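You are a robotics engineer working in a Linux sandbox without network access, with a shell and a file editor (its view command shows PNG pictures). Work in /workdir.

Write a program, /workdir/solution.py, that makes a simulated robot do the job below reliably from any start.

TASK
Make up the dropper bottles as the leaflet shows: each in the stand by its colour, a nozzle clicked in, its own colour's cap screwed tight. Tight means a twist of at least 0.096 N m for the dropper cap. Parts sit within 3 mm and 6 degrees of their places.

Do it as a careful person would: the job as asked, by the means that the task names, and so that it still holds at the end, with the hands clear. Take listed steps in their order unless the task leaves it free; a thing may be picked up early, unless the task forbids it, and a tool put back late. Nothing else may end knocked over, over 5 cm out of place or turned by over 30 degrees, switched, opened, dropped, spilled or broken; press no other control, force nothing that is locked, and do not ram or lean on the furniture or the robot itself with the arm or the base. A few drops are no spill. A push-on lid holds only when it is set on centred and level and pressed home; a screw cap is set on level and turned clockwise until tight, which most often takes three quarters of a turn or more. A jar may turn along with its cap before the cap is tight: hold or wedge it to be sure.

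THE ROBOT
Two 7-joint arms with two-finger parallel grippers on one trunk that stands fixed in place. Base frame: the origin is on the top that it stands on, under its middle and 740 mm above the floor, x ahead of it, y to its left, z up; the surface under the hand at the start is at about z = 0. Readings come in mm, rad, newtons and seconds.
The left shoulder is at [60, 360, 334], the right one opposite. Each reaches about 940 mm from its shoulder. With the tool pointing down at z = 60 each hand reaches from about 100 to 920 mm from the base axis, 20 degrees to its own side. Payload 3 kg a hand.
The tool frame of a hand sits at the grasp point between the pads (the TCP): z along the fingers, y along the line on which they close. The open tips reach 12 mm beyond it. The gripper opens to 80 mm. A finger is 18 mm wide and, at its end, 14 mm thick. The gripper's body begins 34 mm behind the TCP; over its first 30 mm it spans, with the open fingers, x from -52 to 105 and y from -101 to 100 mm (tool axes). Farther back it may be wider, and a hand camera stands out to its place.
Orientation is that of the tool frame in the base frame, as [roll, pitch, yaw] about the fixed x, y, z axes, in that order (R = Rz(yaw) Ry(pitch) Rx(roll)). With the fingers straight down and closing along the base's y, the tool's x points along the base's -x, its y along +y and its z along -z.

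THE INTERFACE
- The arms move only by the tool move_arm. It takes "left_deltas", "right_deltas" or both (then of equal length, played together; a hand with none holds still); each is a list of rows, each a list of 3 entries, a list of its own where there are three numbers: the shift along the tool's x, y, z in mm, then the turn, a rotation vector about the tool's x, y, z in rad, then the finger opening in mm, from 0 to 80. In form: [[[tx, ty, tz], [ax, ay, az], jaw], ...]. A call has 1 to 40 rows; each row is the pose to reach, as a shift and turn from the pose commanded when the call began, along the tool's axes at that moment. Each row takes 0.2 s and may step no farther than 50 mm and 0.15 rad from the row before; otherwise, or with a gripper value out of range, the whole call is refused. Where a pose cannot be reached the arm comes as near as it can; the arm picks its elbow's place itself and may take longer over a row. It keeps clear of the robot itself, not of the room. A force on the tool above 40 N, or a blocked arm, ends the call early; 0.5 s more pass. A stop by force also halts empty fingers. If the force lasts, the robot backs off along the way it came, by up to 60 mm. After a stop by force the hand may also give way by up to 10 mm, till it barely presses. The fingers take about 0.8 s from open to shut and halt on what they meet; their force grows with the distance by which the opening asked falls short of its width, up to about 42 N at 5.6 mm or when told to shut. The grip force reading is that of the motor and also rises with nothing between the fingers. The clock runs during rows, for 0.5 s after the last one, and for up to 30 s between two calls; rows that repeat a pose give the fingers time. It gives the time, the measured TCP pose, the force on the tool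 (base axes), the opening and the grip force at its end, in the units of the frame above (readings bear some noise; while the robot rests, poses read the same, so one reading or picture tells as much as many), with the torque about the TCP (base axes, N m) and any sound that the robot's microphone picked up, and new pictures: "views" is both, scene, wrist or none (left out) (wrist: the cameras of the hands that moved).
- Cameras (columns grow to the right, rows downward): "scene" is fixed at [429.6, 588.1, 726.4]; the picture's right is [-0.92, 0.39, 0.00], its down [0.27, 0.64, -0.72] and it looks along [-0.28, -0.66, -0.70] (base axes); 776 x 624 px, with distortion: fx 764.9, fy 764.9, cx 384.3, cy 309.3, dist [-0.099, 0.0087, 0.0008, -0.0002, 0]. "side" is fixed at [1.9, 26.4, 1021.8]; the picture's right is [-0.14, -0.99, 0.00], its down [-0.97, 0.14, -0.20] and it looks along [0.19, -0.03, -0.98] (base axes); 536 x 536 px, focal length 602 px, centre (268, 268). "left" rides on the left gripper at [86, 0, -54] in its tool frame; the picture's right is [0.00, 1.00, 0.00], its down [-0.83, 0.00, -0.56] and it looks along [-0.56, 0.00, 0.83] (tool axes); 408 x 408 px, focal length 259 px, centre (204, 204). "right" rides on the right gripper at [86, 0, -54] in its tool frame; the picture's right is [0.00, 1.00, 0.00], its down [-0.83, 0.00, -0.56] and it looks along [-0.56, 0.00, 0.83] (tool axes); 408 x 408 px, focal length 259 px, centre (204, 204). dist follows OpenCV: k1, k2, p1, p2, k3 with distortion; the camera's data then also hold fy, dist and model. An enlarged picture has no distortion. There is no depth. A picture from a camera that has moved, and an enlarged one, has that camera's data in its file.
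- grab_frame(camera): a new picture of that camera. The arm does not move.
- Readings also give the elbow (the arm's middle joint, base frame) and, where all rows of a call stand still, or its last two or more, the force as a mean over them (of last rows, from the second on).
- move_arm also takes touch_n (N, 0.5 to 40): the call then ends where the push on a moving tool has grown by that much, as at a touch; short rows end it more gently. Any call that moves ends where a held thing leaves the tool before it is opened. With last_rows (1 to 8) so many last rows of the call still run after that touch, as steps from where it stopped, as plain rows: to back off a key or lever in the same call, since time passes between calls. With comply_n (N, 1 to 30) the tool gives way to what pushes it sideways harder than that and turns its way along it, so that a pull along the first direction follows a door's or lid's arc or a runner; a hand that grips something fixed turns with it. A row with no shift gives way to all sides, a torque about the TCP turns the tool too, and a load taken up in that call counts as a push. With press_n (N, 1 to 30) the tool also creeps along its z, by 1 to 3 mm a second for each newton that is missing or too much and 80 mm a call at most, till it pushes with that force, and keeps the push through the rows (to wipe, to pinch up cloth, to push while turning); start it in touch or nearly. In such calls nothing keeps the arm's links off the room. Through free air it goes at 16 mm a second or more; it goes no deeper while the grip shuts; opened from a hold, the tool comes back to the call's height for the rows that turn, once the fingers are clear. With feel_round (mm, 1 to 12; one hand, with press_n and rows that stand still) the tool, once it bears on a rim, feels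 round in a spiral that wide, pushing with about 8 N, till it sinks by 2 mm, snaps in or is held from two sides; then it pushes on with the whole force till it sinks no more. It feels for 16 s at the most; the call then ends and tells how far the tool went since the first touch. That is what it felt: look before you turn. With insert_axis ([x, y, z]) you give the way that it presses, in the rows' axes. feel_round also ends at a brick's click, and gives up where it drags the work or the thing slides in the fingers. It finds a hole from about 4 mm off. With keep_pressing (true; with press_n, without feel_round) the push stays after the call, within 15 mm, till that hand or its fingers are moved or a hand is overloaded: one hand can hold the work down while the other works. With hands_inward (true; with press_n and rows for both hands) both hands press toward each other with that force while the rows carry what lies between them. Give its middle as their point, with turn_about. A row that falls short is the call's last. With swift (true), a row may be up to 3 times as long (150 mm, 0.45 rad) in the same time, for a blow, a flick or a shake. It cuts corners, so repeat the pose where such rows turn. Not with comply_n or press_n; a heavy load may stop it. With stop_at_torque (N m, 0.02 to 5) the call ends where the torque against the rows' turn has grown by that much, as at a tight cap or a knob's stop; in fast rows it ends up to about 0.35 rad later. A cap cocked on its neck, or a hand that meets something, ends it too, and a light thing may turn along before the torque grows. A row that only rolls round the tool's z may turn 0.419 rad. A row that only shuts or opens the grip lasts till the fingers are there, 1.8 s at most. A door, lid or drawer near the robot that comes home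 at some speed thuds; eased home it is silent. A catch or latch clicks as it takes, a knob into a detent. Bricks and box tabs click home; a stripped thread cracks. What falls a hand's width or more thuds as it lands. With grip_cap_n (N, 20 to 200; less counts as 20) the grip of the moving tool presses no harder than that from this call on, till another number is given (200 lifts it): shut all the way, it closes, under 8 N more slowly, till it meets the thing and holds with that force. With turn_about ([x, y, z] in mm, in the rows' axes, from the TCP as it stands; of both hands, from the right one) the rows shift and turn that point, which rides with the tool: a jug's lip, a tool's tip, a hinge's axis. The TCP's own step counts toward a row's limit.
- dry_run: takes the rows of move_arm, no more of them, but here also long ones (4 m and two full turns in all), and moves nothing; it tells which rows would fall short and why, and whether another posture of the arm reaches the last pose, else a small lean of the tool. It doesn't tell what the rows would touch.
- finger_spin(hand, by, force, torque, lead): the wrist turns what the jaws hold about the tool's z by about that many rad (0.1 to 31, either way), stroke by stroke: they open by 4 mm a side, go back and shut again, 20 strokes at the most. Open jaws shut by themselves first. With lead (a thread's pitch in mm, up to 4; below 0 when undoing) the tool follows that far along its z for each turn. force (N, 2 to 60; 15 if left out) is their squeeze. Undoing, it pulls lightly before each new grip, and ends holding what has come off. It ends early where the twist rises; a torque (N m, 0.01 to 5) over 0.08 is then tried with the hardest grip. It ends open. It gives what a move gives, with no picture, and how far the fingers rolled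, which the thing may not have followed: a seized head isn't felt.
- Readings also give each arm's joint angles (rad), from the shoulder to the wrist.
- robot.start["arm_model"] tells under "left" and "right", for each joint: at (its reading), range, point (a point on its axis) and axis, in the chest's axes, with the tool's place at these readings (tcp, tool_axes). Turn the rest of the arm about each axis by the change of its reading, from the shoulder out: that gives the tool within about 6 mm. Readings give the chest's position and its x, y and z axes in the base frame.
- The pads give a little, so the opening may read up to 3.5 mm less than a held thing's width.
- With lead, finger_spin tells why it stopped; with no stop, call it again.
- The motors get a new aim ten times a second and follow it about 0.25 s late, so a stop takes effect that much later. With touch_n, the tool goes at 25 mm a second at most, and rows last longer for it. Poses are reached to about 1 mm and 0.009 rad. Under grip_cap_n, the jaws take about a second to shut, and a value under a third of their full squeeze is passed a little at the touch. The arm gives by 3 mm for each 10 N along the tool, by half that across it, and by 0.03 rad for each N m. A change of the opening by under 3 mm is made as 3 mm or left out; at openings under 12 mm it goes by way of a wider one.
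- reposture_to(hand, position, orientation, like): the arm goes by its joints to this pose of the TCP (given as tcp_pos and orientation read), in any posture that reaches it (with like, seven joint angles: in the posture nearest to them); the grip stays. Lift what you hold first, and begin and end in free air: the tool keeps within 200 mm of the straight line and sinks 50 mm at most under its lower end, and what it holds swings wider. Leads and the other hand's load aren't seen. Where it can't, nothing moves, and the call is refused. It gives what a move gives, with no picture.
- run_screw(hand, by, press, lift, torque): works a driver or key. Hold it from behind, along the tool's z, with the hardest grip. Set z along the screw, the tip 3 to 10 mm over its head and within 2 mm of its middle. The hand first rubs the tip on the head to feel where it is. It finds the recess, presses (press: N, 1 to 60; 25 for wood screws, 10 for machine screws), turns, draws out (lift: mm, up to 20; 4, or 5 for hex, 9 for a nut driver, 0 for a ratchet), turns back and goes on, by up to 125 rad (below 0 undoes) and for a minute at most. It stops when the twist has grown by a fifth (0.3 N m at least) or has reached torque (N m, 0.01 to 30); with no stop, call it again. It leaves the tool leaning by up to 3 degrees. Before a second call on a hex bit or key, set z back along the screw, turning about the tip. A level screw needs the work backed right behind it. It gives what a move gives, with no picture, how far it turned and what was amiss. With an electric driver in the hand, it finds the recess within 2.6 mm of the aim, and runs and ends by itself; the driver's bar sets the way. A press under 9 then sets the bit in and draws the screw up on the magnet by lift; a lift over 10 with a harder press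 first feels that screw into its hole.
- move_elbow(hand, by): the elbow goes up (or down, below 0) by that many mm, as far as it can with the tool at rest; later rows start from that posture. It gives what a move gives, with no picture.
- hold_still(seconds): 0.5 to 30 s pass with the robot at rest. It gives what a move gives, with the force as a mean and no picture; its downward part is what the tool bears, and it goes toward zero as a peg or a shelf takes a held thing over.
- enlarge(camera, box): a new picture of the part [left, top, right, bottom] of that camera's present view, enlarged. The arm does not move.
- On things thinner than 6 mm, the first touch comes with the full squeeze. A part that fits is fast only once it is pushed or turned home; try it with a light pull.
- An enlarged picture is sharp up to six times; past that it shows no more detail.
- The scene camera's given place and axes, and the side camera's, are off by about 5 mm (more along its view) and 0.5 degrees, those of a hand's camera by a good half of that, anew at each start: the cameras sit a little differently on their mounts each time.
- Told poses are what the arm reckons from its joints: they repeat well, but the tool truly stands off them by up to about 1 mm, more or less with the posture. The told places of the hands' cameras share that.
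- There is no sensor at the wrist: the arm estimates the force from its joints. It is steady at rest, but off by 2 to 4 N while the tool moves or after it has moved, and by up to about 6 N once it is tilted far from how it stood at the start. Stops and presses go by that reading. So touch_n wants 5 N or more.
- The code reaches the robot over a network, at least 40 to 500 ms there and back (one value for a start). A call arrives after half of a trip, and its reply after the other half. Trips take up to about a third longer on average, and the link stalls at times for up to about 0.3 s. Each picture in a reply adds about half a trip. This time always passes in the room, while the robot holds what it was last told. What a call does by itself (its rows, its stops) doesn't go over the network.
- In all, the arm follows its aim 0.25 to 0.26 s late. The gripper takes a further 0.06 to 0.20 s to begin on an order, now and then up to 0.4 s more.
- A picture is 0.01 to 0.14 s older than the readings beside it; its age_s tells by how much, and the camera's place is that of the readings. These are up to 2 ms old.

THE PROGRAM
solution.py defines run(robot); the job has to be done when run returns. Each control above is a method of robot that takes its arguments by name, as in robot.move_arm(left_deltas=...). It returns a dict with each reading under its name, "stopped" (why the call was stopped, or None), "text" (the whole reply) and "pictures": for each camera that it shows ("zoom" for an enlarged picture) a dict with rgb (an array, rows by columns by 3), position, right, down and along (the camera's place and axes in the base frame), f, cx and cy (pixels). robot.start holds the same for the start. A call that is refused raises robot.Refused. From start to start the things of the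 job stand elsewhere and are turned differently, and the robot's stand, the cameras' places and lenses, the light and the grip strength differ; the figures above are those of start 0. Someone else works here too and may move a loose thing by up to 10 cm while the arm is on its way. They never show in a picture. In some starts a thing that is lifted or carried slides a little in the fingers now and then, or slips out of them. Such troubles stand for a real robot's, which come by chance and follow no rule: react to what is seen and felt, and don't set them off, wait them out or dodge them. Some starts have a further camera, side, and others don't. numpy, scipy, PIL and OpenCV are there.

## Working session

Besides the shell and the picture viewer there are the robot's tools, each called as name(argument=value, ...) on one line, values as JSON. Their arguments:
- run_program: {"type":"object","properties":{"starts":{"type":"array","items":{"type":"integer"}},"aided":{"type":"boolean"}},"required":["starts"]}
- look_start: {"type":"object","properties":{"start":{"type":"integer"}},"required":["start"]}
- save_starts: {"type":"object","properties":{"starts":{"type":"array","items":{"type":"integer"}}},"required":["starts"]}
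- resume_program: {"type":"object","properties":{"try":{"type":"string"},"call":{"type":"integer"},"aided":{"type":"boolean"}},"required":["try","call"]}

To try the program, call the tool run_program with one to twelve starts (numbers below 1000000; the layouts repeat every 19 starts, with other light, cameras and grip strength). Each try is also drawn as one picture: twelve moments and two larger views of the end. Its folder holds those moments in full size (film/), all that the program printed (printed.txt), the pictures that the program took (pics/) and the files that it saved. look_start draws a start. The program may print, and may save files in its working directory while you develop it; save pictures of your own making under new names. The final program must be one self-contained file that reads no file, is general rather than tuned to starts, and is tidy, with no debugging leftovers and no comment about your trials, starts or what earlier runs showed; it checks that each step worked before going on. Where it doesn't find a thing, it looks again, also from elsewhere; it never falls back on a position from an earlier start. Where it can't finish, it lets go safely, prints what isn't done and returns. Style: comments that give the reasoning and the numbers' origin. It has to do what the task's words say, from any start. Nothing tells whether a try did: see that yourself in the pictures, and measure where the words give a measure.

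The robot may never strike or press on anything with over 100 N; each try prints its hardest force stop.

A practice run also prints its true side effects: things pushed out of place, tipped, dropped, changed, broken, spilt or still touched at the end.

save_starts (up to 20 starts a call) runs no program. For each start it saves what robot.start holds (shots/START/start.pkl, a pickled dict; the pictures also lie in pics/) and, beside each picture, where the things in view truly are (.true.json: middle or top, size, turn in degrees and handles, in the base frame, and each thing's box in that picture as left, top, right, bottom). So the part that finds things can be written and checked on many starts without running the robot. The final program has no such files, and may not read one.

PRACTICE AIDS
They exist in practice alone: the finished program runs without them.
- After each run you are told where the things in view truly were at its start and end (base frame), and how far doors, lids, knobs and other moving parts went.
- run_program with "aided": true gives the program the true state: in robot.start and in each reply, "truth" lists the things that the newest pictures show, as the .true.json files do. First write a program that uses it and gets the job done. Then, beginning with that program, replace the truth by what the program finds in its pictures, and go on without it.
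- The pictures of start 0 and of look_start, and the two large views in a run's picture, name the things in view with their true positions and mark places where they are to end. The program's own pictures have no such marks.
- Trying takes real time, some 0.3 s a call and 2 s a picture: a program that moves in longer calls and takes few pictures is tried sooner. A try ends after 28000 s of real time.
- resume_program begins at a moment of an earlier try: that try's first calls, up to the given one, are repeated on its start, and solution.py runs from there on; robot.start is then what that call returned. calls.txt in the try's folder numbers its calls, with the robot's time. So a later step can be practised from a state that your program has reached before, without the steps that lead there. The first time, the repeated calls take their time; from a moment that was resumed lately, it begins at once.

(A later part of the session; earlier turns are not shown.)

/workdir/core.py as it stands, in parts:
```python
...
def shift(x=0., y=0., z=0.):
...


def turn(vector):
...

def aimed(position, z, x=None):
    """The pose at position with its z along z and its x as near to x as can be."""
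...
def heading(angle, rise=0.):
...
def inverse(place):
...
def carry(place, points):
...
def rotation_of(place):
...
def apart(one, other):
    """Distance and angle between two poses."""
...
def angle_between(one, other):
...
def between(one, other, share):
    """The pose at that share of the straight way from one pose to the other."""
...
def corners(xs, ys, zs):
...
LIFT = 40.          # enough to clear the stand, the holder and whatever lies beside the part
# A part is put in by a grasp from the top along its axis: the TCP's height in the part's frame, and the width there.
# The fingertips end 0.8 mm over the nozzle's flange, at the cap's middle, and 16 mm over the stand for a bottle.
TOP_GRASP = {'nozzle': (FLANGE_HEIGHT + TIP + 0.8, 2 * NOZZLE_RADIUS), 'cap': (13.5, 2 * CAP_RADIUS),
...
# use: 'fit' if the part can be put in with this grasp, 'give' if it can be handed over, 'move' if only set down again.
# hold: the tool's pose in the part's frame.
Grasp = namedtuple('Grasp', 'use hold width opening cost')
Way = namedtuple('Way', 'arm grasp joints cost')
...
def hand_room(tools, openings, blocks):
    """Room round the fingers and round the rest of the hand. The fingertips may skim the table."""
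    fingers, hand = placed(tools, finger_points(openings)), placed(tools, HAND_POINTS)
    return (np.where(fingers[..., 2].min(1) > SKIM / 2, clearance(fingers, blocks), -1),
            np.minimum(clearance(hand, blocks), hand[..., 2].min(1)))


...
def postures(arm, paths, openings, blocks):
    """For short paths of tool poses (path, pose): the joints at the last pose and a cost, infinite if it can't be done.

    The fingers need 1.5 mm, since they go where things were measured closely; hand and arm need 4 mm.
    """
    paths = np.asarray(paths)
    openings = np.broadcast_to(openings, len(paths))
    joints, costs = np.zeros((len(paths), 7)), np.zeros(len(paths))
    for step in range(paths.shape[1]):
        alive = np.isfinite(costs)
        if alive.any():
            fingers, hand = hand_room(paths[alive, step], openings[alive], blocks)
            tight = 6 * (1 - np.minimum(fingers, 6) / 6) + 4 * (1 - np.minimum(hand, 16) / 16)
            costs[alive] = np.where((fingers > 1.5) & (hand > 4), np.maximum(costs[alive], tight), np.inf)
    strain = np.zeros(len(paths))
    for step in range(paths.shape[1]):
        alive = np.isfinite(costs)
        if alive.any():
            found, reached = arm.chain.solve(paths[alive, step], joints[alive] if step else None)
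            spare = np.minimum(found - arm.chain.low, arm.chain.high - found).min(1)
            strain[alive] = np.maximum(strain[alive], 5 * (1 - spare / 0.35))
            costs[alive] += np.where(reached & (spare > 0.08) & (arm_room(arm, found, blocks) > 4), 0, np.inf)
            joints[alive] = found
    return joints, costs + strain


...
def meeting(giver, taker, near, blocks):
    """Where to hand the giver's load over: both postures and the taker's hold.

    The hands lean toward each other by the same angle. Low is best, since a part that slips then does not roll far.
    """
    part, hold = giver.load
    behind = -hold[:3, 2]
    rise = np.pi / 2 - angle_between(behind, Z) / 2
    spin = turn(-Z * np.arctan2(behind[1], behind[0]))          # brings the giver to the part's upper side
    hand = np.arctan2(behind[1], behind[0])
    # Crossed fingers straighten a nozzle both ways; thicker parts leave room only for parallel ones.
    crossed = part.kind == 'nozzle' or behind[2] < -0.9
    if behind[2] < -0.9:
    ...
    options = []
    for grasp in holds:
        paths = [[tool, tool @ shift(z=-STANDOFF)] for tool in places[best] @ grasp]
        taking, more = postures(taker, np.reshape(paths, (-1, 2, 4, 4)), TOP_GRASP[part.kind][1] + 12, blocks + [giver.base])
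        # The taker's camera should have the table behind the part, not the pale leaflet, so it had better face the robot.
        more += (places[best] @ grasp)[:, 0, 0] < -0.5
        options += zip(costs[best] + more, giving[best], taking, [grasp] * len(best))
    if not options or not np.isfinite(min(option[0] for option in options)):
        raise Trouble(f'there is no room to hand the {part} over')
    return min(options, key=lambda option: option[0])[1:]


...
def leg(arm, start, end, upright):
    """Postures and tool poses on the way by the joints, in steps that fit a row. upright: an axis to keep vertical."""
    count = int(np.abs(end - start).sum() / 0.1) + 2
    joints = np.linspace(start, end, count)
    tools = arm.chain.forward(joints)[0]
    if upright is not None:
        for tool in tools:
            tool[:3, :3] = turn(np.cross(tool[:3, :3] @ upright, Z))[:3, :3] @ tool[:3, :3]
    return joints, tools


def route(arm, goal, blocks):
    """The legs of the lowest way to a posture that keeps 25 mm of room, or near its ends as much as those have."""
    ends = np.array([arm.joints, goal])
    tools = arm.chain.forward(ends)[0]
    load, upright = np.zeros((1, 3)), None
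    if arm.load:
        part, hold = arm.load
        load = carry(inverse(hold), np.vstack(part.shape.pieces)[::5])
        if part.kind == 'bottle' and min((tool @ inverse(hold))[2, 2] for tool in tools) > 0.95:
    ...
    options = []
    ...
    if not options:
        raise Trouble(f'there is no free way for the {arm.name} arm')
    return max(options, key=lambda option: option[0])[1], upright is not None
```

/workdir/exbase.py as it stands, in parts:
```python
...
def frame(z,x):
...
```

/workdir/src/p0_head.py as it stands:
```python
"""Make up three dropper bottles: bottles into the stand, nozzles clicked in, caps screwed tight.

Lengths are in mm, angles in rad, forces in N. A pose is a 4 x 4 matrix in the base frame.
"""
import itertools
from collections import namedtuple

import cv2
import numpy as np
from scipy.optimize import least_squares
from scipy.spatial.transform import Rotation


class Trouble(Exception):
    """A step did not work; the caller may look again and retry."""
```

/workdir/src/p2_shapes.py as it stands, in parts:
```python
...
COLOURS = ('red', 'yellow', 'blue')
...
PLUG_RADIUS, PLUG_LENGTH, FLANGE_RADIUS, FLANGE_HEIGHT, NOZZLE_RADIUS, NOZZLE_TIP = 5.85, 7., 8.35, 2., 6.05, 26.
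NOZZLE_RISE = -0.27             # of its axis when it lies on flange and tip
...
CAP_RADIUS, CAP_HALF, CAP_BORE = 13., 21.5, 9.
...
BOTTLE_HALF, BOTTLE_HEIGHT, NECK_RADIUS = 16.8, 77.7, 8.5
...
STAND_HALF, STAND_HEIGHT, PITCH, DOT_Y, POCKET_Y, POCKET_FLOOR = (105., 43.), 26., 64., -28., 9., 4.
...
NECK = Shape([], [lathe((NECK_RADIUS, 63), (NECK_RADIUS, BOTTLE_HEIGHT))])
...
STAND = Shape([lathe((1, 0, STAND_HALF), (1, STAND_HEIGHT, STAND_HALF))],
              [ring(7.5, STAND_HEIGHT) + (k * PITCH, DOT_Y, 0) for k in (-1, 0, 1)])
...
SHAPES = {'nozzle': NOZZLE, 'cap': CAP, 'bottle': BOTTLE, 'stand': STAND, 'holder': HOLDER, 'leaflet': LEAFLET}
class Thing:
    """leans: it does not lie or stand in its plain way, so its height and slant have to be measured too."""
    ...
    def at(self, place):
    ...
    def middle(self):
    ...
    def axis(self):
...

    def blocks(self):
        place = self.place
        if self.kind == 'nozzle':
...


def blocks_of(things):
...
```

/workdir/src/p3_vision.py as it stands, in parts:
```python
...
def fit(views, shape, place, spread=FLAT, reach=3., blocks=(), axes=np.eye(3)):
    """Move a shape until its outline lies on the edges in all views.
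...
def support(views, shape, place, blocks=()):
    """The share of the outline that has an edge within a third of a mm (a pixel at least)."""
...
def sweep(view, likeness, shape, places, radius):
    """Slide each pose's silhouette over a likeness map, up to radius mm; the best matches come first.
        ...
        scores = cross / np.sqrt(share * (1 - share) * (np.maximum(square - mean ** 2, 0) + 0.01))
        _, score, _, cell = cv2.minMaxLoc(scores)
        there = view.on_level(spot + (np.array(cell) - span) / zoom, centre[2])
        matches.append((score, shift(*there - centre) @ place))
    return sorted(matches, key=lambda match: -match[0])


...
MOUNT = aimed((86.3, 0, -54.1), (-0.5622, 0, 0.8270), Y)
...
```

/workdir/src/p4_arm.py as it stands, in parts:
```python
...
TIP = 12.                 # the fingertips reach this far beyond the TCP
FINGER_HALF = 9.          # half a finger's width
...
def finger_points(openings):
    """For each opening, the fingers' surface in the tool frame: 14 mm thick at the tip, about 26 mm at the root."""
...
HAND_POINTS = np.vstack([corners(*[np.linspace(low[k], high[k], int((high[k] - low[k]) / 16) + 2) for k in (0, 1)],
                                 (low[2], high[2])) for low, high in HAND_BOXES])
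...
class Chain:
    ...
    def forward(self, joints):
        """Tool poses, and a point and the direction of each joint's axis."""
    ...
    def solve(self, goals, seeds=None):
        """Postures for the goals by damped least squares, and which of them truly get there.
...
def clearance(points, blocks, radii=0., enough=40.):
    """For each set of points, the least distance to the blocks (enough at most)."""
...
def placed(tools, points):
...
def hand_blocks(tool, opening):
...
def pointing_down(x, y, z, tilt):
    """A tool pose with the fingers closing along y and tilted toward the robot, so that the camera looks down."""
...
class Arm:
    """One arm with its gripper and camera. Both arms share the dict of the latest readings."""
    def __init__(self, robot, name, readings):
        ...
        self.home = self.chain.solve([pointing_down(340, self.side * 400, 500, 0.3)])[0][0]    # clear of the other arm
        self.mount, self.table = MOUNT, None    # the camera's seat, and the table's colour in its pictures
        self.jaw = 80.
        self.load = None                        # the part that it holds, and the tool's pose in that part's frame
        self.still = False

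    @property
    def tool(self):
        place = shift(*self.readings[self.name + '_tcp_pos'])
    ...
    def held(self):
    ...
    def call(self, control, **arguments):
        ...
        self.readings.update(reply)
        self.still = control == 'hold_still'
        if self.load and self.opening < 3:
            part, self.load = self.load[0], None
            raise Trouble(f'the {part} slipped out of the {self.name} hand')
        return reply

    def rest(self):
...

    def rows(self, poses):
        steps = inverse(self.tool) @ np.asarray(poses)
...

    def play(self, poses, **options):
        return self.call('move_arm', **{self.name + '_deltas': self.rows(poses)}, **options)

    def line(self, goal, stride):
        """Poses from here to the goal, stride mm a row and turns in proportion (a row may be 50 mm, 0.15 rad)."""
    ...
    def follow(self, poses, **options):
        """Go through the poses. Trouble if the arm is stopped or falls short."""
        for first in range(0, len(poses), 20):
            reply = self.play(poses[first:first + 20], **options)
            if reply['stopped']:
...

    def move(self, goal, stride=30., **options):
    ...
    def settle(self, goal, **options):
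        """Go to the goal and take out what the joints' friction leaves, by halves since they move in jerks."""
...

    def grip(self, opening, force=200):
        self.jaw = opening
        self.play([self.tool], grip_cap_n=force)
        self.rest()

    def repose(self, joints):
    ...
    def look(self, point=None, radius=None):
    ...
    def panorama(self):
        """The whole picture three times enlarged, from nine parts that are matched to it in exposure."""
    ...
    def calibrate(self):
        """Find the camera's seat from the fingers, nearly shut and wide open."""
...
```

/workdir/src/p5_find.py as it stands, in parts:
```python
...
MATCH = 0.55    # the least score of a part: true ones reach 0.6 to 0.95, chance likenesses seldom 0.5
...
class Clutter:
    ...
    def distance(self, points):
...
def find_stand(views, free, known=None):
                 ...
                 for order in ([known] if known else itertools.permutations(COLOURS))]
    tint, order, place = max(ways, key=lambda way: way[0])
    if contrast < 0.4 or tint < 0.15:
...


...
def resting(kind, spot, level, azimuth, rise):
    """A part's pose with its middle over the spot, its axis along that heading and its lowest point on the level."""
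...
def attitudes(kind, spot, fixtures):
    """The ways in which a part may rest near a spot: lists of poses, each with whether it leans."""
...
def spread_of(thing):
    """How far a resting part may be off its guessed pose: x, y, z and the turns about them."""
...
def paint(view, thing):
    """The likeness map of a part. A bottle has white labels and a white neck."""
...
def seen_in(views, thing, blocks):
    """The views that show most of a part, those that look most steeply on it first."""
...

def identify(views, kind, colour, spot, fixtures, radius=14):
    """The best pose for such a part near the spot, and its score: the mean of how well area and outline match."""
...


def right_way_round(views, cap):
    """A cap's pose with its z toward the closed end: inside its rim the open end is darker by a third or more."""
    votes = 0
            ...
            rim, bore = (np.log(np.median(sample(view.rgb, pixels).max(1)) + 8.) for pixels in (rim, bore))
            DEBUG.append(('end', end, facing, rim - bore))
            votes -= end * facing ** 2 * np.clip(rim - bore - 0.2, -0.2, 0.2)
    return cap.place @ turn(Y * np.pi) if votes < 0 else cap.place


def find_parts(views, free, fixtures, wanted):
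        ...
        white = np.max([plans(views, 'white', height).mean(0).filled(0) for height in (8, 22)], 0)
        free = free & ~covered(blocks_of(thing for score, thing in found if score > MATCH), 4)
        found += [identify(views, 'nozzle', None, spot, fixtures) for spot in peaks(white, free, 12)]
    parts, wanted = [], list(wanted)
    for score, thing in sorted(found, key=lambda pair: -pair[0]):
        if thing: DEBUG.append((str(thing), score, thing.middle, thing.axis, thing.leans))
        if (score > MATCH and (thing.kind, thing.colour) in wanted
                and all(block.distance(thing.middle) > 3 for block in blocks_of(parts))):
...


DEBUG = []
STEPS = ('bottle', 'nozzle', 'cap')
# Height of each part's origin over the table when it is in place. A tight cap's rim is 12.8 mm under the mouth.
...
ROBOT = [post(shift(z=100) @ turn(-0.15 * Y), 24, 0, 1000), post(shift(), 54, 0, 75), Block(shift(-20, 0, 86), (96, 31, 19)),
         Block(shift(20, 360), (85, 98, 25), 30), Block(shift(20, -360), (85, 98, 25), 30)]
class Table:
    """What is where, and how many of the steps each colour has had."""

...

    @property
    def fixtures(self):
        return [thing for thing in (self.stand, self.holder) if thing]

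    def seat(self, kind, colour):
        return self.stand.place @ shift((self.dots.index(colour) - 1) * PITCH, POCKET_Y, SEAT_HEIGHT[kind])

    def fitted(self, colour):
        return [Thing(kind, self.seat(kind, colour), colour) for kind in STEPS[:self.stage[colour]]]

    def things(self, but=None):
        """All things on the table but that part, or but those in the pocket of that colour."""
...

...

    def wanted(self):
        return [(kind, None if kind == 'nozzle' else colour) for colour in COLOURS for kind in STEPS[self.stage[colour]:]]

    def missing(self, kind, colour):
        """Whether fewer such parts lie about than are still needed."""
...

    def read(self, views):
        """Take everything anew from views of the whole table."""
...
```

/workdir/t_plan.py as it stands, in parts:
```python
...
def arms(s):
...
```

```bash
cd /workdir && python - <<'E'
s=open('src/p5_find.py').read()

old=s[s.index("def identify("):s.index("def right_way_round")]
new='''def score(views, thing, blocks):
    """From 0 to 1, the mean of how well a part's area and its outline match the views."""
    area = np.mean([sweep(view, paint(view, thing), thing.shape, [thing.place], 0)[0][0] for view in views])
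    return (area + support(views, thing.shape, thing.place, blocks)) / 2


def refit(views, thing, blocks):
    """A resting part fitted anew. One that was taken to lean, but turns out to lie flat, is laid flat."""
    place, _ = fit(views, thing.shape, thing.place, spread_of(thing), 4, blocks)
    thing = Thing(thing.kind, place, thing.colour, thing.leans)
    flat = resting(thing.kind, thing.middle, 0, thing.azimuth, NOZZLE_RISE if thing.kind == 'nozzle' else 0)
    if thing.leans and angle_between(flat[:3, 2], thing.axis) < 0.12 and abs(flat[2, 3] - place[2, 3]) < 2:
        return refit(views, thing.at(flat), blocks)
    return thing


def identify(views, kind, colour, spot, fixtures, radius=14):
    """The best score of such a part near the spot, and the part. Leaning is rare, so it has to match better."""
    blocks = blocks_of(fixtures)
    best = 0, None
    for places, leans in attitudes(kind, spot, fixtures):
        guess = Thing(kind, places[0], colour, leans)
        shown = seen_in(views, guess, blocks if not leans else ())[:3]
        for match, place in sweep(shown[0], paint(shown[0], guess), guess.shape, places, radius)[:2] if shown else ():
            if match > 0.3:
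                thing = refit(shown, Thing(kind, place, colour, leans), blocks)
                best = max(best, (score(shown, thing, blocks) - 0.04 * thing.leans, thing), key=first)
    return best


'''
s=s.replace(old,new)
s=s.replace("inside its rim the open end is darker by a third or more.","inside its rim the open end is darker by a fifth or more.")
s=s.replace("            DEBUG.append(('end', end, facing, rim - bore))\n","")
s=s.replace("        if thing: DEBUG.append((str(thing), score, thing.middle, thing.axis, thing.leans))\n","")
s=s.replace("DEBUG = []\n","")
s=s.replace("blocks_of(thing for score, thing in found if score > MATCH)","blocks_of(thing for match, thing in found if match > MATCH)")
s=s.replace("""    for score, thing in sorted(found, key=lambda pair: -pair[0]):
        if (score > MATCH""","""    for match, thing in sorted(found, key=first, reverse=True):
        if (match > MATCH""")
s=s.replace("max(ways, key=lambda way: way[0])","max(ways, key=first)")
old=s[s.index("    def fitted(self"):s.index("    def wanted(self")]
new='''    def things(self, *but):
        """All things on the table, but for these parts and for those in the pockets of these colours."""
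        fitted = [Thing(kind, self.seat(kind, colour), colour) for colour in COLOURS if colour not in but
                  for kind in STEPS[:self.stage[colour]]]
        return self.fixtures + fitted + [part for part in self.parts if part not in but]

    def blocks(self, *but):
        return ROBOT + ([self.clutter] + blocks_of([self.leaflet] + self.things(*but)) if self.leaflet else [])

    def filled(self, kind):
        """The table as it will be when all parts of that kind are in place, without the loose parts."""
        table = copy.copy(self)
        table.parts, table.stage = [], dict.fromkeys(COLOURS, STEPS.index(kind) + 1)
        return table

    def takers(self, part):
        """The colours that still need this part."""
        return [colour for colour in COLOURS if part.colour in (colour, None) and part.kind in STEPS[self.stage[colour]:]]

'''
s=s.replace(old,new)
old=s[s.index("    def missing(self"):s.index("    def read(self")]
new='''    def missing(self):
        """The parts that are still needed, but have not been found."""
        return list(Counter(self.wanted()) - Counter((part.kind, part.colour) for part in self.parts))

'''
s=s.replace(old,new)
open('src/p5_find.py','w').write(s)

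s=open('src/p0_head.py').read()
s=s.replace("import itertools\nfrom collections import namedtuple","import copy\nimport itertools\nfrom collections import Counter, namedtuple")
s=s.rstrip('\n')+'''


class Changed(Trouble):
    """A closer look has shown that the plan will not do; nothing has been touched."""


def first(entry):
    return entry[0]
'''
open('src/p0_head.py','w').write(s)

s=open('src/p3_vision.py').read()
s=s.replace("sorted(matches, key=lambda match: -match[0])","sorted(matches, key=first, reverse=True)")
s=s.replace("        _, score, _, cell = cv2.minMaxLoc(scores)","        _, best, _, cell = cv2.minMaxLoc(scores)").replace("matches.append((score, shift","matches.append((best, shift")
open('src/p3_vision.py','w').write(s)

s=open('src/p2_shapes.py').read()
s=s.replace('''    def blocks(self):
        place = self.place''','''    @property
    def azimuth(self):
        return np.arctan2(self.axis[1], self.axis[0])

    @property
    def lowest(self):
        return carry(self.place, np.vstack(self.shape.pieces))[:, 2].min()

    def blocks(self):
        place = self.place''')
open('src/p2_shapes.py','w').write(s)

s=open('src/p4_arm.py').read()
s=s.replace("""        for first in range(0, len(poses), 20):
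            reply = self.play(poses[first:first + 20], **options)""","""        for start in range(0, len(poses), 20):
            reply = self.play(poses[start:start + 20], **options)""")
s=s.replace("""        self.still = False

    @property
    def tool""","""        self.exit = None                        # while it is among things: the pose to which it can go straight back
        self.still = False
        self.sounds = ''

    @property
    def tool""")
s=s.replace("""        self.still = control == 'hold_still'
""","""        self.still = control == 'hold_still'
        self.sounds += ''.join(line for line in reply['text'].split('\\n') if line.startswith('heard'))
""")
s=s.replace('''    def play(self, poses, **options):
        return self.call('move_arm', **{self.name + '_deltas': self.rows(poses)}, **options)
''','''    def step(self, steps, **options):
        """One row for each step from the pose last commanded, which under a force is not the pose reached."""
        rows = [[step[:3, 3].tolist(), rotation_of(step).tolist(), float(self.jaw)] for step in steps]
        return self.call('move_arm', **{self.name + '_deltas': rows}, **options)

    def play(self, poses, **options):
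        return self.step(inverse(self.tool) @ np.asarray(poses), **options)
''')
old=s[s.index("    def rows(self, poses)"):s.index("    def step(self")]
s=s.replace(old,"")
s=s.replace('''    def grip(self, opening''','''    def withdraw(self):
        if self.exit is not None:
            goal, self.exit = self.exit, None
            self.move(goal, 15)

    def grip(self, opening''')
s=s.replace("self.play([self.tool], grip_cap_n=force)","self.step([shift()], grip_cap_n=force)")
open('src/p4_arm.py','w').write(s)
E
cat > src/p6_plan.py <<'E'
# ---------------------------------------------------------------- planning

STANDOFF = 90.      # a straight approach along the fingers begins this far back
SKIM = 1.           # the fingertips stay this far over what a part lies on
LIFT = 40.          # enough to clear the stand, the holder and whatever lies beside the part
# A part is put in by a grasp from the top along its axis: the TCP's height in the part's frame, and the width there.
# The fingertips end 0.8 mm over the nozzle's flange, at the cap's middle, and 16 mm over the stand for a bottle.
TOP_GRASP = {'nozzle': (FLANGE_HEIGHT + TIP + 0.8, 2 * NOZZLE_RADIUS), 'cap': (13.5, 2 * CAP_RADIUS),
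             'bottle': (50., 2 * BOTTLE_HALF)}
# A lying part is taken by its lower end, to leave the top to the other hand: the height that the fingers stay under
# in the part's frame, how deep they reach beside the axis, the width there, and the slants that keep the hands apart.
END_GRASP = {'nozzle': (-1, 6, 2 * PLUG_RADIUS, (0, -0.27)), 'cap': (-1, 12, 2 * CAP_RADIUS, (0, -0.25, -0.45)),
             'bottle': (28, 12, 2 * BOTTLE_HALF, (0, -0.3))}
# How far over its seat a part hovers, so that it does not hide the seat, and where it is about to go in.
HOVER = {'bottle': 70., 'nozzle': 35., 'cap': 60.}
ENTRY = {'bottle': 27., 'nozzle': 13., 'cap': 17.}

# use: 'fit' if the part can be put in with this grasp, 'give' if it can be handed over, 'move' if only set down again.
# hold: the tool's pose in the part's frame. Costs have no unit; at 5 or so a thing is only just possible.
Grasp = namedtuple('Grasp', 'use hold width opening cost')
Way = namedtuple('Way', 'cost arm grasp joints')
DIRECT, ANY = ('fit', 'give'), ('fit', 'give', 'move')


def top_hold(kind, roll=0., pitch=0.):
    return shift(z=TOP_GRASP[kind][0]) @ turn(Z * roll) @ turn(Y * (np.pi + pitch))


def rolls(kind):
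    return np.linspace(0, 2 * np.pi, 4 if kind == 'bottle' else 24, endpoint=False)


def pinch(part, height, skew, lean):
    """A hold over that point of a part's axis, with the fingers across the axis but for the skew, and leaning.

    The TCP stays 4 mm short of the axis, and farther if the fingertips would come too near what the part lies on.
    """
    tool = shift(*carry(part.place, (0, 0, height))) @ turn(Z * (part.azimuth + skew)) @ turn(Y * (np.pi + lean))
    tips = tool[2, 3] + TIP * tool[2, 2] - FINGER_HALF * abs(tool[2, 0])
    return inverse(part.place) @ tool @ shift(z=min((tips - max(part.lowest, 0) - SKIM) / abs(tool[2, 2]), -4))


def direct_grasps(part):
    """The grasps of a resting part that lead on to its seat: use, hold, width and cost."""
    kind, rise = part.kind, np.arcsin(np.clip(part.axis[2], -1, 1))
    if rise > 1.4:
        for roll, pitch in itertools.product(rolls(kind), np.arange(-3, 4) * 0.25 if kind == 'bottle' else [0]):
            yield 'fit', top_hold(kind, roll, pitch), TOP_GRASP[kind][1], 4 * abs(pitch)
        for roll in np.arange(12) * np.pi / 6 if kind == 'bottle' else ():      # by the neck, from any side
            yield 'fit', shift(z=26) @ top_hold(kind, roll), 2 * NECK_RADIUS, 4
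    elif rise < -1.4 and kind == 'cap':
        for roll in rolls(kind):
            yield 'give', turn(Y * np.pi) @ top_hold(kind, roll), 2 * CAP_RADIUS, 0
    elif not part.leans:
        limit, depth, width, slants = END_GRASP[kind]
        for slant in slants:
            height = limit - FINGER_HALF / np.cos(slant) - depth * abs(np.tan(slant))
            yield 'give', pinch(part, height, 0, slant - rise), width, 6 * abs(slant)


def moving_grasps(part):
    """To get a part out of a tight spot, it may be pinched across, lengthwise or, if it is a nozzle, in between."""
    if part.kind == 'bottle' and part.axis[2] > 0.5:
        return
    points = np.vstack(part.shape.pieces)
    count = 12 if part.kind == 'nozzle' or abs(part.axis[2]) > 0.9 else 4
    for skew, lean, aside in itertools.product(np.arange(count) * 2 * np.pi / count, np.arange(-2, 3) * 0.2, (-4, 0, 4)):
        hold = pinch(part, FLANGE_HEIGHT if part.kind == 'nozzle' else part.shape.middle[2], skew, lean) @ shift(aside)
        x, y, _ = carry(inverse(hold), points).T
        y = y[np.abs(x) < FINGER_HALF + 1.5]
        if len(y) and np.ptp(y) < 60:
            yield 'move', hold @ shift(y=y.min() + np.ptp(y) / 2), np.ptp(y), 3 * abs(np.sin(skew)) + 2 * abs(lean) + abs(aside) / 8


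def grasps(part, uses):
    """All grasps for these uses, whether or not there is room: with 6 mm of play a side, or with 3 if need be."""
    found = itertools.chain(direct_grasps(part), moving_grasps(part) if 'move' in uses else ())
    return [Grasp(use, hold, width, width + play, cost + extra)
            for use, hold, width, cost in found if use in uses for play, extra in ((12, 0), (6, 1.5))]


def hand_room(arm, tools, openings, blocks):
    """Room round the fingers and round the rest of the hand. The fingertips may skim the table."""
    fingers, hand = placed(tools, finger_points(openings)), placed(tools, HAND_POINTS)
    blocks = blocks + [arm.base]
    return (np.where(fingers[..., 2].min(1) > SKIM / 2, clearance(fingers, blocks), -1),
            np.minimum(clearance(hand, blocks), hand[..., 2].min(1)))


def arm_room(arm, joints, blocks):
    balls, radii = arm.chain.balls(joints)
    return np.minimum(clearance(balls, blocks, radii), (balls[..., 2] - radii).min(1))


def postures(arm, paths, openings, blocks):
    """For short paths of tool poses (path, pose): the joints at the last pose and a cost, infinite if it can't be done.

    The fingers need 1.5 mm, since they go where things were measured closely; hand and arm need 4 mm.
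    """
    paths = np.asarray(paths)
    openings = np.broadcast_to(openings, len(paths))
    joints, costs, strain = np.zeros((len(paths), 7)), np.zeros(len(paths)), np.zeros(len(paths))
    for tools in paths.swapaxes(0, 1):
        alive = np.isfinite(costs)
        if alive.any():
            fingers, hand = hand_room(arm, tools[alive], openings[alive], blocks)
            tight = 6 * (1 - np.minimum(fingers, 6) / 6) + 4 * (1 - np.minimum(hand, 16) / 16)
            costs[alive] = np.where((fingers > 1.5) & (hand > 4), np.maximum(costs[alive], tight), np.inf)
    for step, tools in enumerate(paths.swapaxes(0, 1)):
        alive = np.isfinite(costs)
        if alive.any():
            joints[alive], reached = arm.chain.solve(tools[alive], joints[alive] if step else None)
            spare = np.minimum(joints - arm.chain.low, arm.chain.high - joints).min(1)[alive]
            strain[alive] = np.maximum(strain[alive], 5 * (1 - spare / 0.35))
            costs[alive] += np.where(reached & (spare > 0.08) & (arm_room(arm, joints[alive], blocks) > 4), 0, np.inf)
    return joints, costs + strain


def approach_path(tool):
    return [tool, shift(z=LIFT) @ tool, tool @ shift(z=-20), tool @ shift(z=-50), tool @ shift(z=-STANDOFF)]


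def ways_to_take(arm, part, options, blocks):
    """Those of the grasps that the arm has room for, each with its posture at the standoff."""
    if not options:
        return []
    joints, costs = postures(arm, [approach_path(part.place @ grasp.hold) for grasp in options],
                             [grasp.opening for grasp in options], blocks)
    return [Way(cost + grasp.cost + 0.2 * np.abs(posture - arm.home).max(), arm, grasp, posture)
            for grasp, posture, cost in zip(options, joints, costs) if np.isfinite(cost)]


def way_to_seat(arm, kind, hold, seat, blocks):
    """The best turn of a part about its seat's axis: the cost, the turn and the posture in which it hovers."""
    turns = np.array([turn(Z * roll) for roll in rolls(kind)])
    paths = [[tool, tool @ shift(z=-60), shift(z=ENTRY[kind]) @ tool, shift(z=HOVER[kind]) @ tool]
             for tool in seat @ turns @ hold]
    joints, costs = postures(arm, paths, TOP_GRASP[kind][1] + 14, blocks)
    # A cap is to be turned clockwise, which lowers the last joint. Otherwise the less that joint moves the better.
    costs += 0.1 * np.abs(joints[:, 6] - (arm.chain.high[6] if kind == 'cap' else arm.joints[6]))
    return min(zip(costs, turns, joints), key=first)


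def free_roll(arm, blocks):
    """How far the open hand can roll back and forth about its z, within the last joint's range and clear of things."""
    spans = []
    for sign, spare in ((-1, arm.chain.high[6] - arm.joints[6]), (1, arm.joints[6] - arm.chain.low[6])):
        angles = np.arange(0, max(spare - 0.3, 0.01), 0.1)
        fingers, hand = hand_room(arm, [arm.tool @ turn(Z * sign * angle) for angle in angles], [44] * len(angles), blocks)
        spans.append(angles[max(np.cumprod((fingers > 1.5) & (hand > 6)).sum() - 1, 0)])
    return spans


def meeting(giver, taker, near, blocks):
    """Where to hand the giver's load over: both postures and the taker's hold.

    The hands lean toward each other by the same angle. Low is best, since a part that slips then does not roll far.
    """
    part, hold = giver.load
    behind = -hold[:3, 2]
    rise = np.pi / 2 - angle_between(behind, Z) / 2
    end_on = behind[2] < -0.9
    side = np.arctan2(*hold[1::-1, 0] if end_on else behind[1::-1])     # this side of the part is turned up
    # Crossed fingers straighten a nozzle both ways; thicker parts leave room only for parallel ones.
    crossings = (np.pi / 2, -np.pi / 2) if part.kind == 'nozzle' or end_on else (0,)
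    places = np.array([aimed(spot, heading(taker.side * np.pi / 2 + skew, rise), Z) @ turn(-Z * side)
                       for spot in corners((270, 330, 390), np.arange(-280, 281, 70), (110, 160, 230, 320))
                       for skew in (-0.5, 0, 0.5)])
    giving, costs = postures(giver, (places @ hold)[:, None], giver.opening + 8, blocks + [taker.base])
    costs += places[:, 2, 3] / 25 + sum(np.linalg.norm(places[:, :2, 3] - spot[:2], axis=1) for spot in near) / 150
    best = np.argsort(costs)[:80]
    options = []
    for grasp in (top_hold(part.kind, side + crossing) for crossing in crossings):
        tools = places[best] @ grasp
        taking, more = postures(taker, np.stack([tools, tools @ shift(z=-STANDOFF)], 1), TOP_GRASP[part.kind][1] + 12,
                                blocks + [giver.base])
        more += tools[:, 0, 0] < -0.5       # a camera that faces the robot has no pale leaflet behind the part
        options += zip(costs[best] + more, giving[best], taking, itertools.repeat(grasp))
    cost, *found = min(options, key=first)
    if not np.isfinite(cost):
        raise Trouble(f'there is no room to hand the {part} over')
    return found


def ways_to_put(arm, part, hold, opening, blocks):
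    """Free places for a part as it now rests, roomy and near ones first: its pose there, and the posture over it."""
    spots = corners(np.arange(220, 461, 40), np.arange(-360, 361, 40), [10])
    low, high = (clearance(spots[:, None] + (0, 0, z), blocks, enough=150.) for z in (0, 60))
    costs = np.maximum(70 - low, 0) / 8 + (150 - high) / 20 + np.linalg.norm(spots - part.middle, axis=1) / 150
    level = shift(-part.middle[0], -part.middle[1], -part.lowest) @ part.place
    for spot in spots[low > 45][np.argsort(costs[low > 45])][:20]:
        places = [shift(*spot[:2]) @ turn(Z * angle) @ level for angle in np.arange(8) * np.pi / 4]
        paths = [approach_path(place @ hold)[::-1][:4] for place in places]
        joints, strain = postures(arm, paths, opening, blocks)
        yield from ((places[k], joints[k]) for k in np.argsort(strain) if strain[k] < 4)


def leg(arm, start, end, upright):
    """Postures and tool poses on the way by the joints, in steps that fit a row. upright: an axis to keep vertical."""
    count = int((np.abs(end - start) / ([0.055] * 4 + [0.13] * 3)).sum()) + 2
    joints = np.linspace(start, end, count)
    tools = arm.chain.forward(joints)[0]
    if upright is not None:
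        for tool in tools:
            tool[:3, :3] = turn(np.cross(tool[:3, :3] @ upright, Z))[:3, :3] @ tool[:3, :3]
    return joints, tools


def route(arm, goal, blocks):
    """The lowest way to a posture that keeps 25 mm of room, or near its ends as much as those have.

    Gives its legs, and whether the load is to be kept upright on them.
    """
    ends = np.array([arm.joints, goal])
    tools = arm.chain.forward(ends)[0]
    load, upright = np.zeros((1, 3)), None
    if arm.load:
        part, hold = arm.load
        load = carry(inverse(hold), np.vstack(part.shape.pieces)[::5])
        if part.kind == 'bottle' and min((tool @ inverse(hold))[2, 2] for tool in tools) > 0.95:
            upright = inverse(hold)[:3, 2]      # an open bottle is carried level
    options = []
    for height, by_home in ((0, False), (130, False), (180, False), (250, False), (340, False), (250, True), (0, True)):
        raised, reached = arm.chain.solve([shift(z=max(height - tool[2, 3], 0)) @ tool for tool in tools], ends)
        stops = [ends[0]] + [raised[0]] * bool(reached[0] and height > tools[0, 2, 3] + 10) + [arm.home] * by_home
        stops += [raised[1]] * bool(reached[1] and height > tools[1, 2, 3] + 10) + [goal]
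        legs = [leg(arm, start, end, upright) for start, end in zip(stops, stops[1:])]
        joints, poses = (np.concatenate(column) for column in zip(*legs))
        points = placed(poses, np.vstack([finger_points(arm.opening)[0], HAND_POINTS, load]))
        room = np.min([clearance(points, blocks + [arm.base]), points[..., 2].min(1), arm_room(arm, joints, blocks)], 0)
        gone = np.r_[0, np.cumsum(np.linalg.norm(np.diff(points, axis=0), axis=2).max(1))]
        slack = (room - np.minimum(25, np.minimum(room[0] + gone / 8, room[-1] + (gone[-1] - gone) / 8) - 3)).min()
        if slack >= 0:
            return legs, upright is not None
        if room.min() > min(room[0], room[-1], 8) - 1:
            options.append((slack, legs))
    if not options:
        raise Trouble(f'there is no free way for the {arm.name} arm')
    return max(options, key=first)[1], upright is not None
E
cat > src/p7_job.py <<'E'
# ---------------------------------------------------------------- the job

GRIP = 25.          # N: holds every part firmly and does not squash the thin cap
TOUCH = 10.         # N: well over the 2 to 4 N by which the force reading drifts
GIVE = 0.3          # mm by which the arm gives for each N along the tool
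TWIST = 0.3         # N m: three times what counts as tight, and clear of the torque reading's noise
# Poses for looking over the table (x, y on the arm's own side, z, tilt); the second pair if the first is not enough.
LOOKOUTS = (((350, 360, 400, 0.55), (350, 80, 400, 0.42)), ((450, 240, 400, 0.65), (270, -30, 340, 0.4)))


class Job:
    def __init__(self, robot):
        readings = dict(robot.start, whole=robot.start['pictures'])
        self.arms = [Arm(robot, name, readings) for name in ('left', 'right')]
        self.table = Table()
        self.failures = []      # tool poses at which a grasp has failed
        self.pending = None     # the colour whose next part may be on its seat, but is not known to be home

    # ------------------------------------------------------------ getting about

    def other(self, arm):
        return self.arms[arm is self.arms[0]]

    def idle(self, arm):
        """The other arm's blocks while it waits at home."""
        return self.other(arm).blocks(self.other(arm).home)

    def travel(self, arm, goal):
        if np.abs(goal - arm.joints).max() < 0.05:
            return
        other = self.other(arm)
        blocks = self.table.blocks() + other.blocks(other.joints) + (other.held.blocks() if other.load else [])
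        legs, level = route(arm, goal, blocks)
        for joints, tools in legs:
            if level:
                arm.follow(tools)
            else:
                arm.repose(joints[-1])

    def park(self, arm):
        self.travel(arm, arm.home)

    def clear(self):
        """From any state: both hands empty and at home."""
        for arm in self.arms:
            arm.withdraw()
        for arm in sorted(self.arms, key=lambda arm: bool(arm.load)):
            if arm.load:
                self.put_down(arm)
            if self.table.leaflet is None and arm.tool[2, 3] < 390:     # nothing is known yet: straight up, over all
                arm.move(shift(-20, 0, 400 - arm.tool[2, 3]) @ arm.tool)
            self.park(arm)

    # ------------------------------------------------------------ looking

    def survey(self):
        views = []
        for lookouts in LOOKOUTS:
            for arm in self.arms:
                for x, y, z, tilt in lookouts:
                    self.travel(arm, arm.chain.solve([pointing_down(x, arm.side * y, z, tilt)])[0][0])
                    if arm.mount is MOUNT:
                        arm.calibrate()
                    arm.grip(80)
                    views.append(arm.panorama())
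                self.park(arm)
            try:
                self.table.read(views)
            except Trouble:
                if lookouts is LOOKOUTS[-1]:
                    raise
                continue
            if self.pending:
                self.resume(self.pending)
            if not self.table.missing():
                return

    def measure_fixtures(self, arm, part):
        """Where the fingers will pass close by the stand or the holder, the survey is not exact enough."""
        for thing in self.table.fixtures:
            if thing.blocks()[0].distance(part.middle) < 40:
                blocks = blocks_of(other for other in self.table.things() if other is not thing)
                thing.place, _ = fit([arm.look(part.middle, 70)], thing.shape, thing.place, (2, 2, 0, 0, 0, 0.02), 3, blocks)

    def measure_resting(self, part, views):
        """Fit a resting part to the views of an approach. The newest has to show it, since it may have been moved."""
        blocks = blocks_of(self.table.things(part))
        found = refit(views, part, blocks)
        match = score(views[-1:], found, blocks)
        if len(views) == 1:     # from close by, it may turn out to rest in another way
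            better, other = identify(views, part.kind, part.colour, part.middle, self.table.fixtures, 8)
            if better > match + 0.08:
                match, found = better, other
        if match < MATCH - 0.1:
            raise Trouble(f'the {part} is no longer where it was')
        part.place, part.leans = found.place, found.leans
        if part.kind == 'cap':
            part.place = right_way_round(views, part)

    def measure_held(self, holder, views):
        """Fit the holder's load. The pads fix it along their y, but it may have slid or swung between them."""
        part, axes = holder.held, holder.tool[:3, :3]
        blocks = hand_blocks(holder.tool, holder.opening)
        best = 0, None
        for x, z, swing in [(0, 0, 0), *itertools.product((0, -4, 4), (0, -5, 5), (0, -0.2, 0.2))]:
            start = holder.tool @ shift(x, 0, z) @ turn(Y * swing) @ inverse(holder.load[1])
            place, match = fit(views, part.shape, start, (3, 1, 3, 0.02, 0.1, 0.02), 3, blocks, axes)
            best = max(best, (match, place), key=first)
            if match > 0.7:
                break
        if best[0] < 0.4:
            raise Trouble(f'the {part} is not to be seen in the {holder.name} hand')
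        return best[1]

    def measure_seat(self, arm, kind, colour):
        """Where a part has to go: by the stand for a bottle, else by the bottle's neck or its nozzle."""
        seat, stand = self.table.seat(kind, colour), self.table.stand
        hiding = arm.held.blocks() if arm.load else []
        if kind == 'bottle':
            views = [arm.look(stand.middle, 125), arm.look(seat[:3, 3] + (0, 0, STAND_HEIGHT), 50)]
            place, match = fit(views, STAND, stand.place, reach=5, blocks=hiding + blocks_of(self.table.things(stand)))
            if match < 0.4:
                raise Trouble('the stand is no longer where it was')
            stand.place = place
            return self.table.seat(kind, colour)
        below = STEPS[STEPS.index(kind) - 1]
        place = self.look_at_seat(arm, below, colour, 0, hiding)
        if place is None:
            raise Trouble(f'the {colour} {below} is no longer in its place')
        return shift(*place[:2, 3] - seat[:2, 3]) @ seat

    def look_at_seat(self, arm, kind, colour, play, hiding=()):
        """The pose of a part on its seat, with that much play in height; None if it does not show there."""
        seat = self.table.seat(kind, colour)
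        shape = NECK if kind == 'bottle' else SHAPES[kind]
        bottle = Thing('bottle', self.table.seat('bottle', colour))
        blocks = [*hiding, *blocks_of(self.table.things(colour)), *(bottle.blocks() if kind == 'nozzle' else [])]
        view = arm.look(carry(seat, shape.middle), shape.radius + 10)
        fits = [fit([view], shape, shift(z=z) @ seat, (2, 2, play, 0, 0, 0), 3, blocks) for z in np.arange(0, play + 1, 4)]
        place, match = max(fits, key=lambda found: found[1])
        return place if match > 0.35 else None

    # ------------------------------------------------------------ choosing what to do

    def ways(self, part, uses, table):
        """The ways in which either arm can take a part, cheapest first. What has failed before costs more."""
        options, found = grasps(part, uses), []
        for arm in self.arms:
            for way in ways_to_take(arm, part, options, table.blocks(part) + self.idle(arm)):
                gaps = (apart(part.place @ way.grasp.hold, tool) for tool in self.failures)
                found.append(way._replace(cost=way.cost + 3 * sum(far < 10 and angle < 0.3 for far, angle in gaps)))
        return sorted(found, key=first)

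    def seating(self, arm, kind, hold, colour):
        blocks = self.table.filled(kind).blocks(colour) + self.idle(arm)
        return way_to_seat(arm, kind, hold, self.table.seat(kind, colour), blocks)

    def direct(self, part, table):
        """The best way to put a part in without setting it down between: cost, way and colour; or None."""
        best = np.inf, None, None
        ways = self.ways(part, DIRECT, table)
        for colour in self.table.takers(part):
            for way in ways:
                if way.cost + 1 > best[0]:
                    break
                fitter, hold = ((way.arm, way.grasp.hold) if way.grasp.use == 'fit' else
                                (self.other(way.arm), top_hold(part.kind)))
                best = min(best, (way.cost + self.seating(fitter, part.kind, hold, colour)[0], way, colour), key=first)
        return best if best[0] < np.inf else None

    def advance(self):
        """Do the next thing. Parts in tight spots are moved out first, while the stand is still empty."""
        table = self.table
        kind = STEPS[min(table.stage.values())]
        for part in table.parts:
            if not self.direct(part, table.filled(part.kind)) and self.relocate(part):
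                return
        due = [part for part in table.parts if part.kind == kind]
        if not due:
            raise Trouble(f'no loose {kind} is to be seen')
        plans = [(*plan, part) for part in due if (plan := self.direct(part, table))]
        if plans:
            _, way, colour, part = min(plans, key=first)
            self.take(part, way)
            self.put_in(way.arm if way.grasp.use == 'fit' else self.hand_over(way.arm, colour), colour)
            return
        for part in sorted(table.parts, key=lambda part: np.linalg.norm(part.middle - due[0].middle)):
            if self.relocate(part):     # the parts are in each other's way
                return
        raise Trouble(f'there is no way to take the {due[0]}')

    # ------------------------------------------------------------ handling parts

    def take(self, part, way):
        """Go in along the fingers and look three times on the way; grip the part and lift it."""
        arm, grasp, views = way.arm, way.grasp, []
        self.park(self.other(arm))
        self.travel(arm, way.joints)
        arm.grip(grasp.opening)
        arm.exit, goal = arm.tool, part.place @ grasp.hold
        self.measure_fixtures(arm, part)
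        for back in (STANDOFF, 45, 16):
            arm.settle(goal @ shift(z=-back), touch_n=TOUCH)
            views.append(arm.look(part.middle, part.shape.radius + 5 + back / 10))
            self.measure_resting(part, views)
            alike = [option for option in grasps(part, [grasp.use])
                     if abs(option.opening - arm.jaw) < 1.5 and apart(part.place @ option.hold, goal)[1] < 0.12]
            ways = ways_to_take(arm, part, alike, self.table.blocks(part) + self.idle(arm))
            if not ways:
                arm.withdraw()
                raise Changed(f'the {part} cannot be taken as planned')
            grasp = min(ways, key=first).grasp
            goal = part.place @ grasp.hold
        self.failures.append(goal)
        arm.settle(goal @ shift(z=-10), touch_n=TOUCH)
        arm.settle(goal, touch_n=TOUCH)
        self.close(arm, part, grasp.width if grasp.use in DIRECT else None)
        self.table.parts.remove(part)
        arm.load, arm.exit = (part, grasp.hold), shift(z=LIFT) @ goal
        arm.withdraw()
        arm.rest()
        self.failures.pop()

    def close(self, arm, part, width):
        """Grip a part. The pads give, so the opening reads up to 3.5 mm less than its width."""
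        opening = arm.jaw
        arm.grip(0, GRIP)
        if arm.opening < 4 or (width and not width - 3.5 < arm.opening < width + 1.5):
            arm.grip(opening)
            raise Trouble(f'the {arm.name} hand did not get hold of the {part}')

    def release(self, arm):
        arm.load = None
        arm.grip(arm.opening + 10)

    def relocate(self, part):
        """Move a part to a free place from which it can be put in. False if there is no way to."""
        later = self.table.filled(part.kind)
        later.parts = [other for other in self.table.parts if other is not part]
        ways = self.ways(part, ANY, self.table)
        for way in (way for arm in self.arms for way in [way for way in ways if way.arm is arm][:1]):
            pass
        for way in ways[:40:5]:
            for place, joints in ways_to_put(way.arm, part, way.grasp.hold, way.grasp.opening,
                                             later.blocks() + self.idle(way.arm)):
                there = part.at(place)
                if part.leans:
                    there.place = resting(part.kind, there.middle, 0, there.azimuth, NOZZLE_RISE * (part.kind == 'nozzle'))
                plan = self.direct(there, later)
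                if plan and plan[0] < 6:
                    self.take(part, way)
                    self.put_down(way.arm, part.place @ inverse(part.place) @ place, joints)
                    return True
        return False
E
```

```text
(no output)
```

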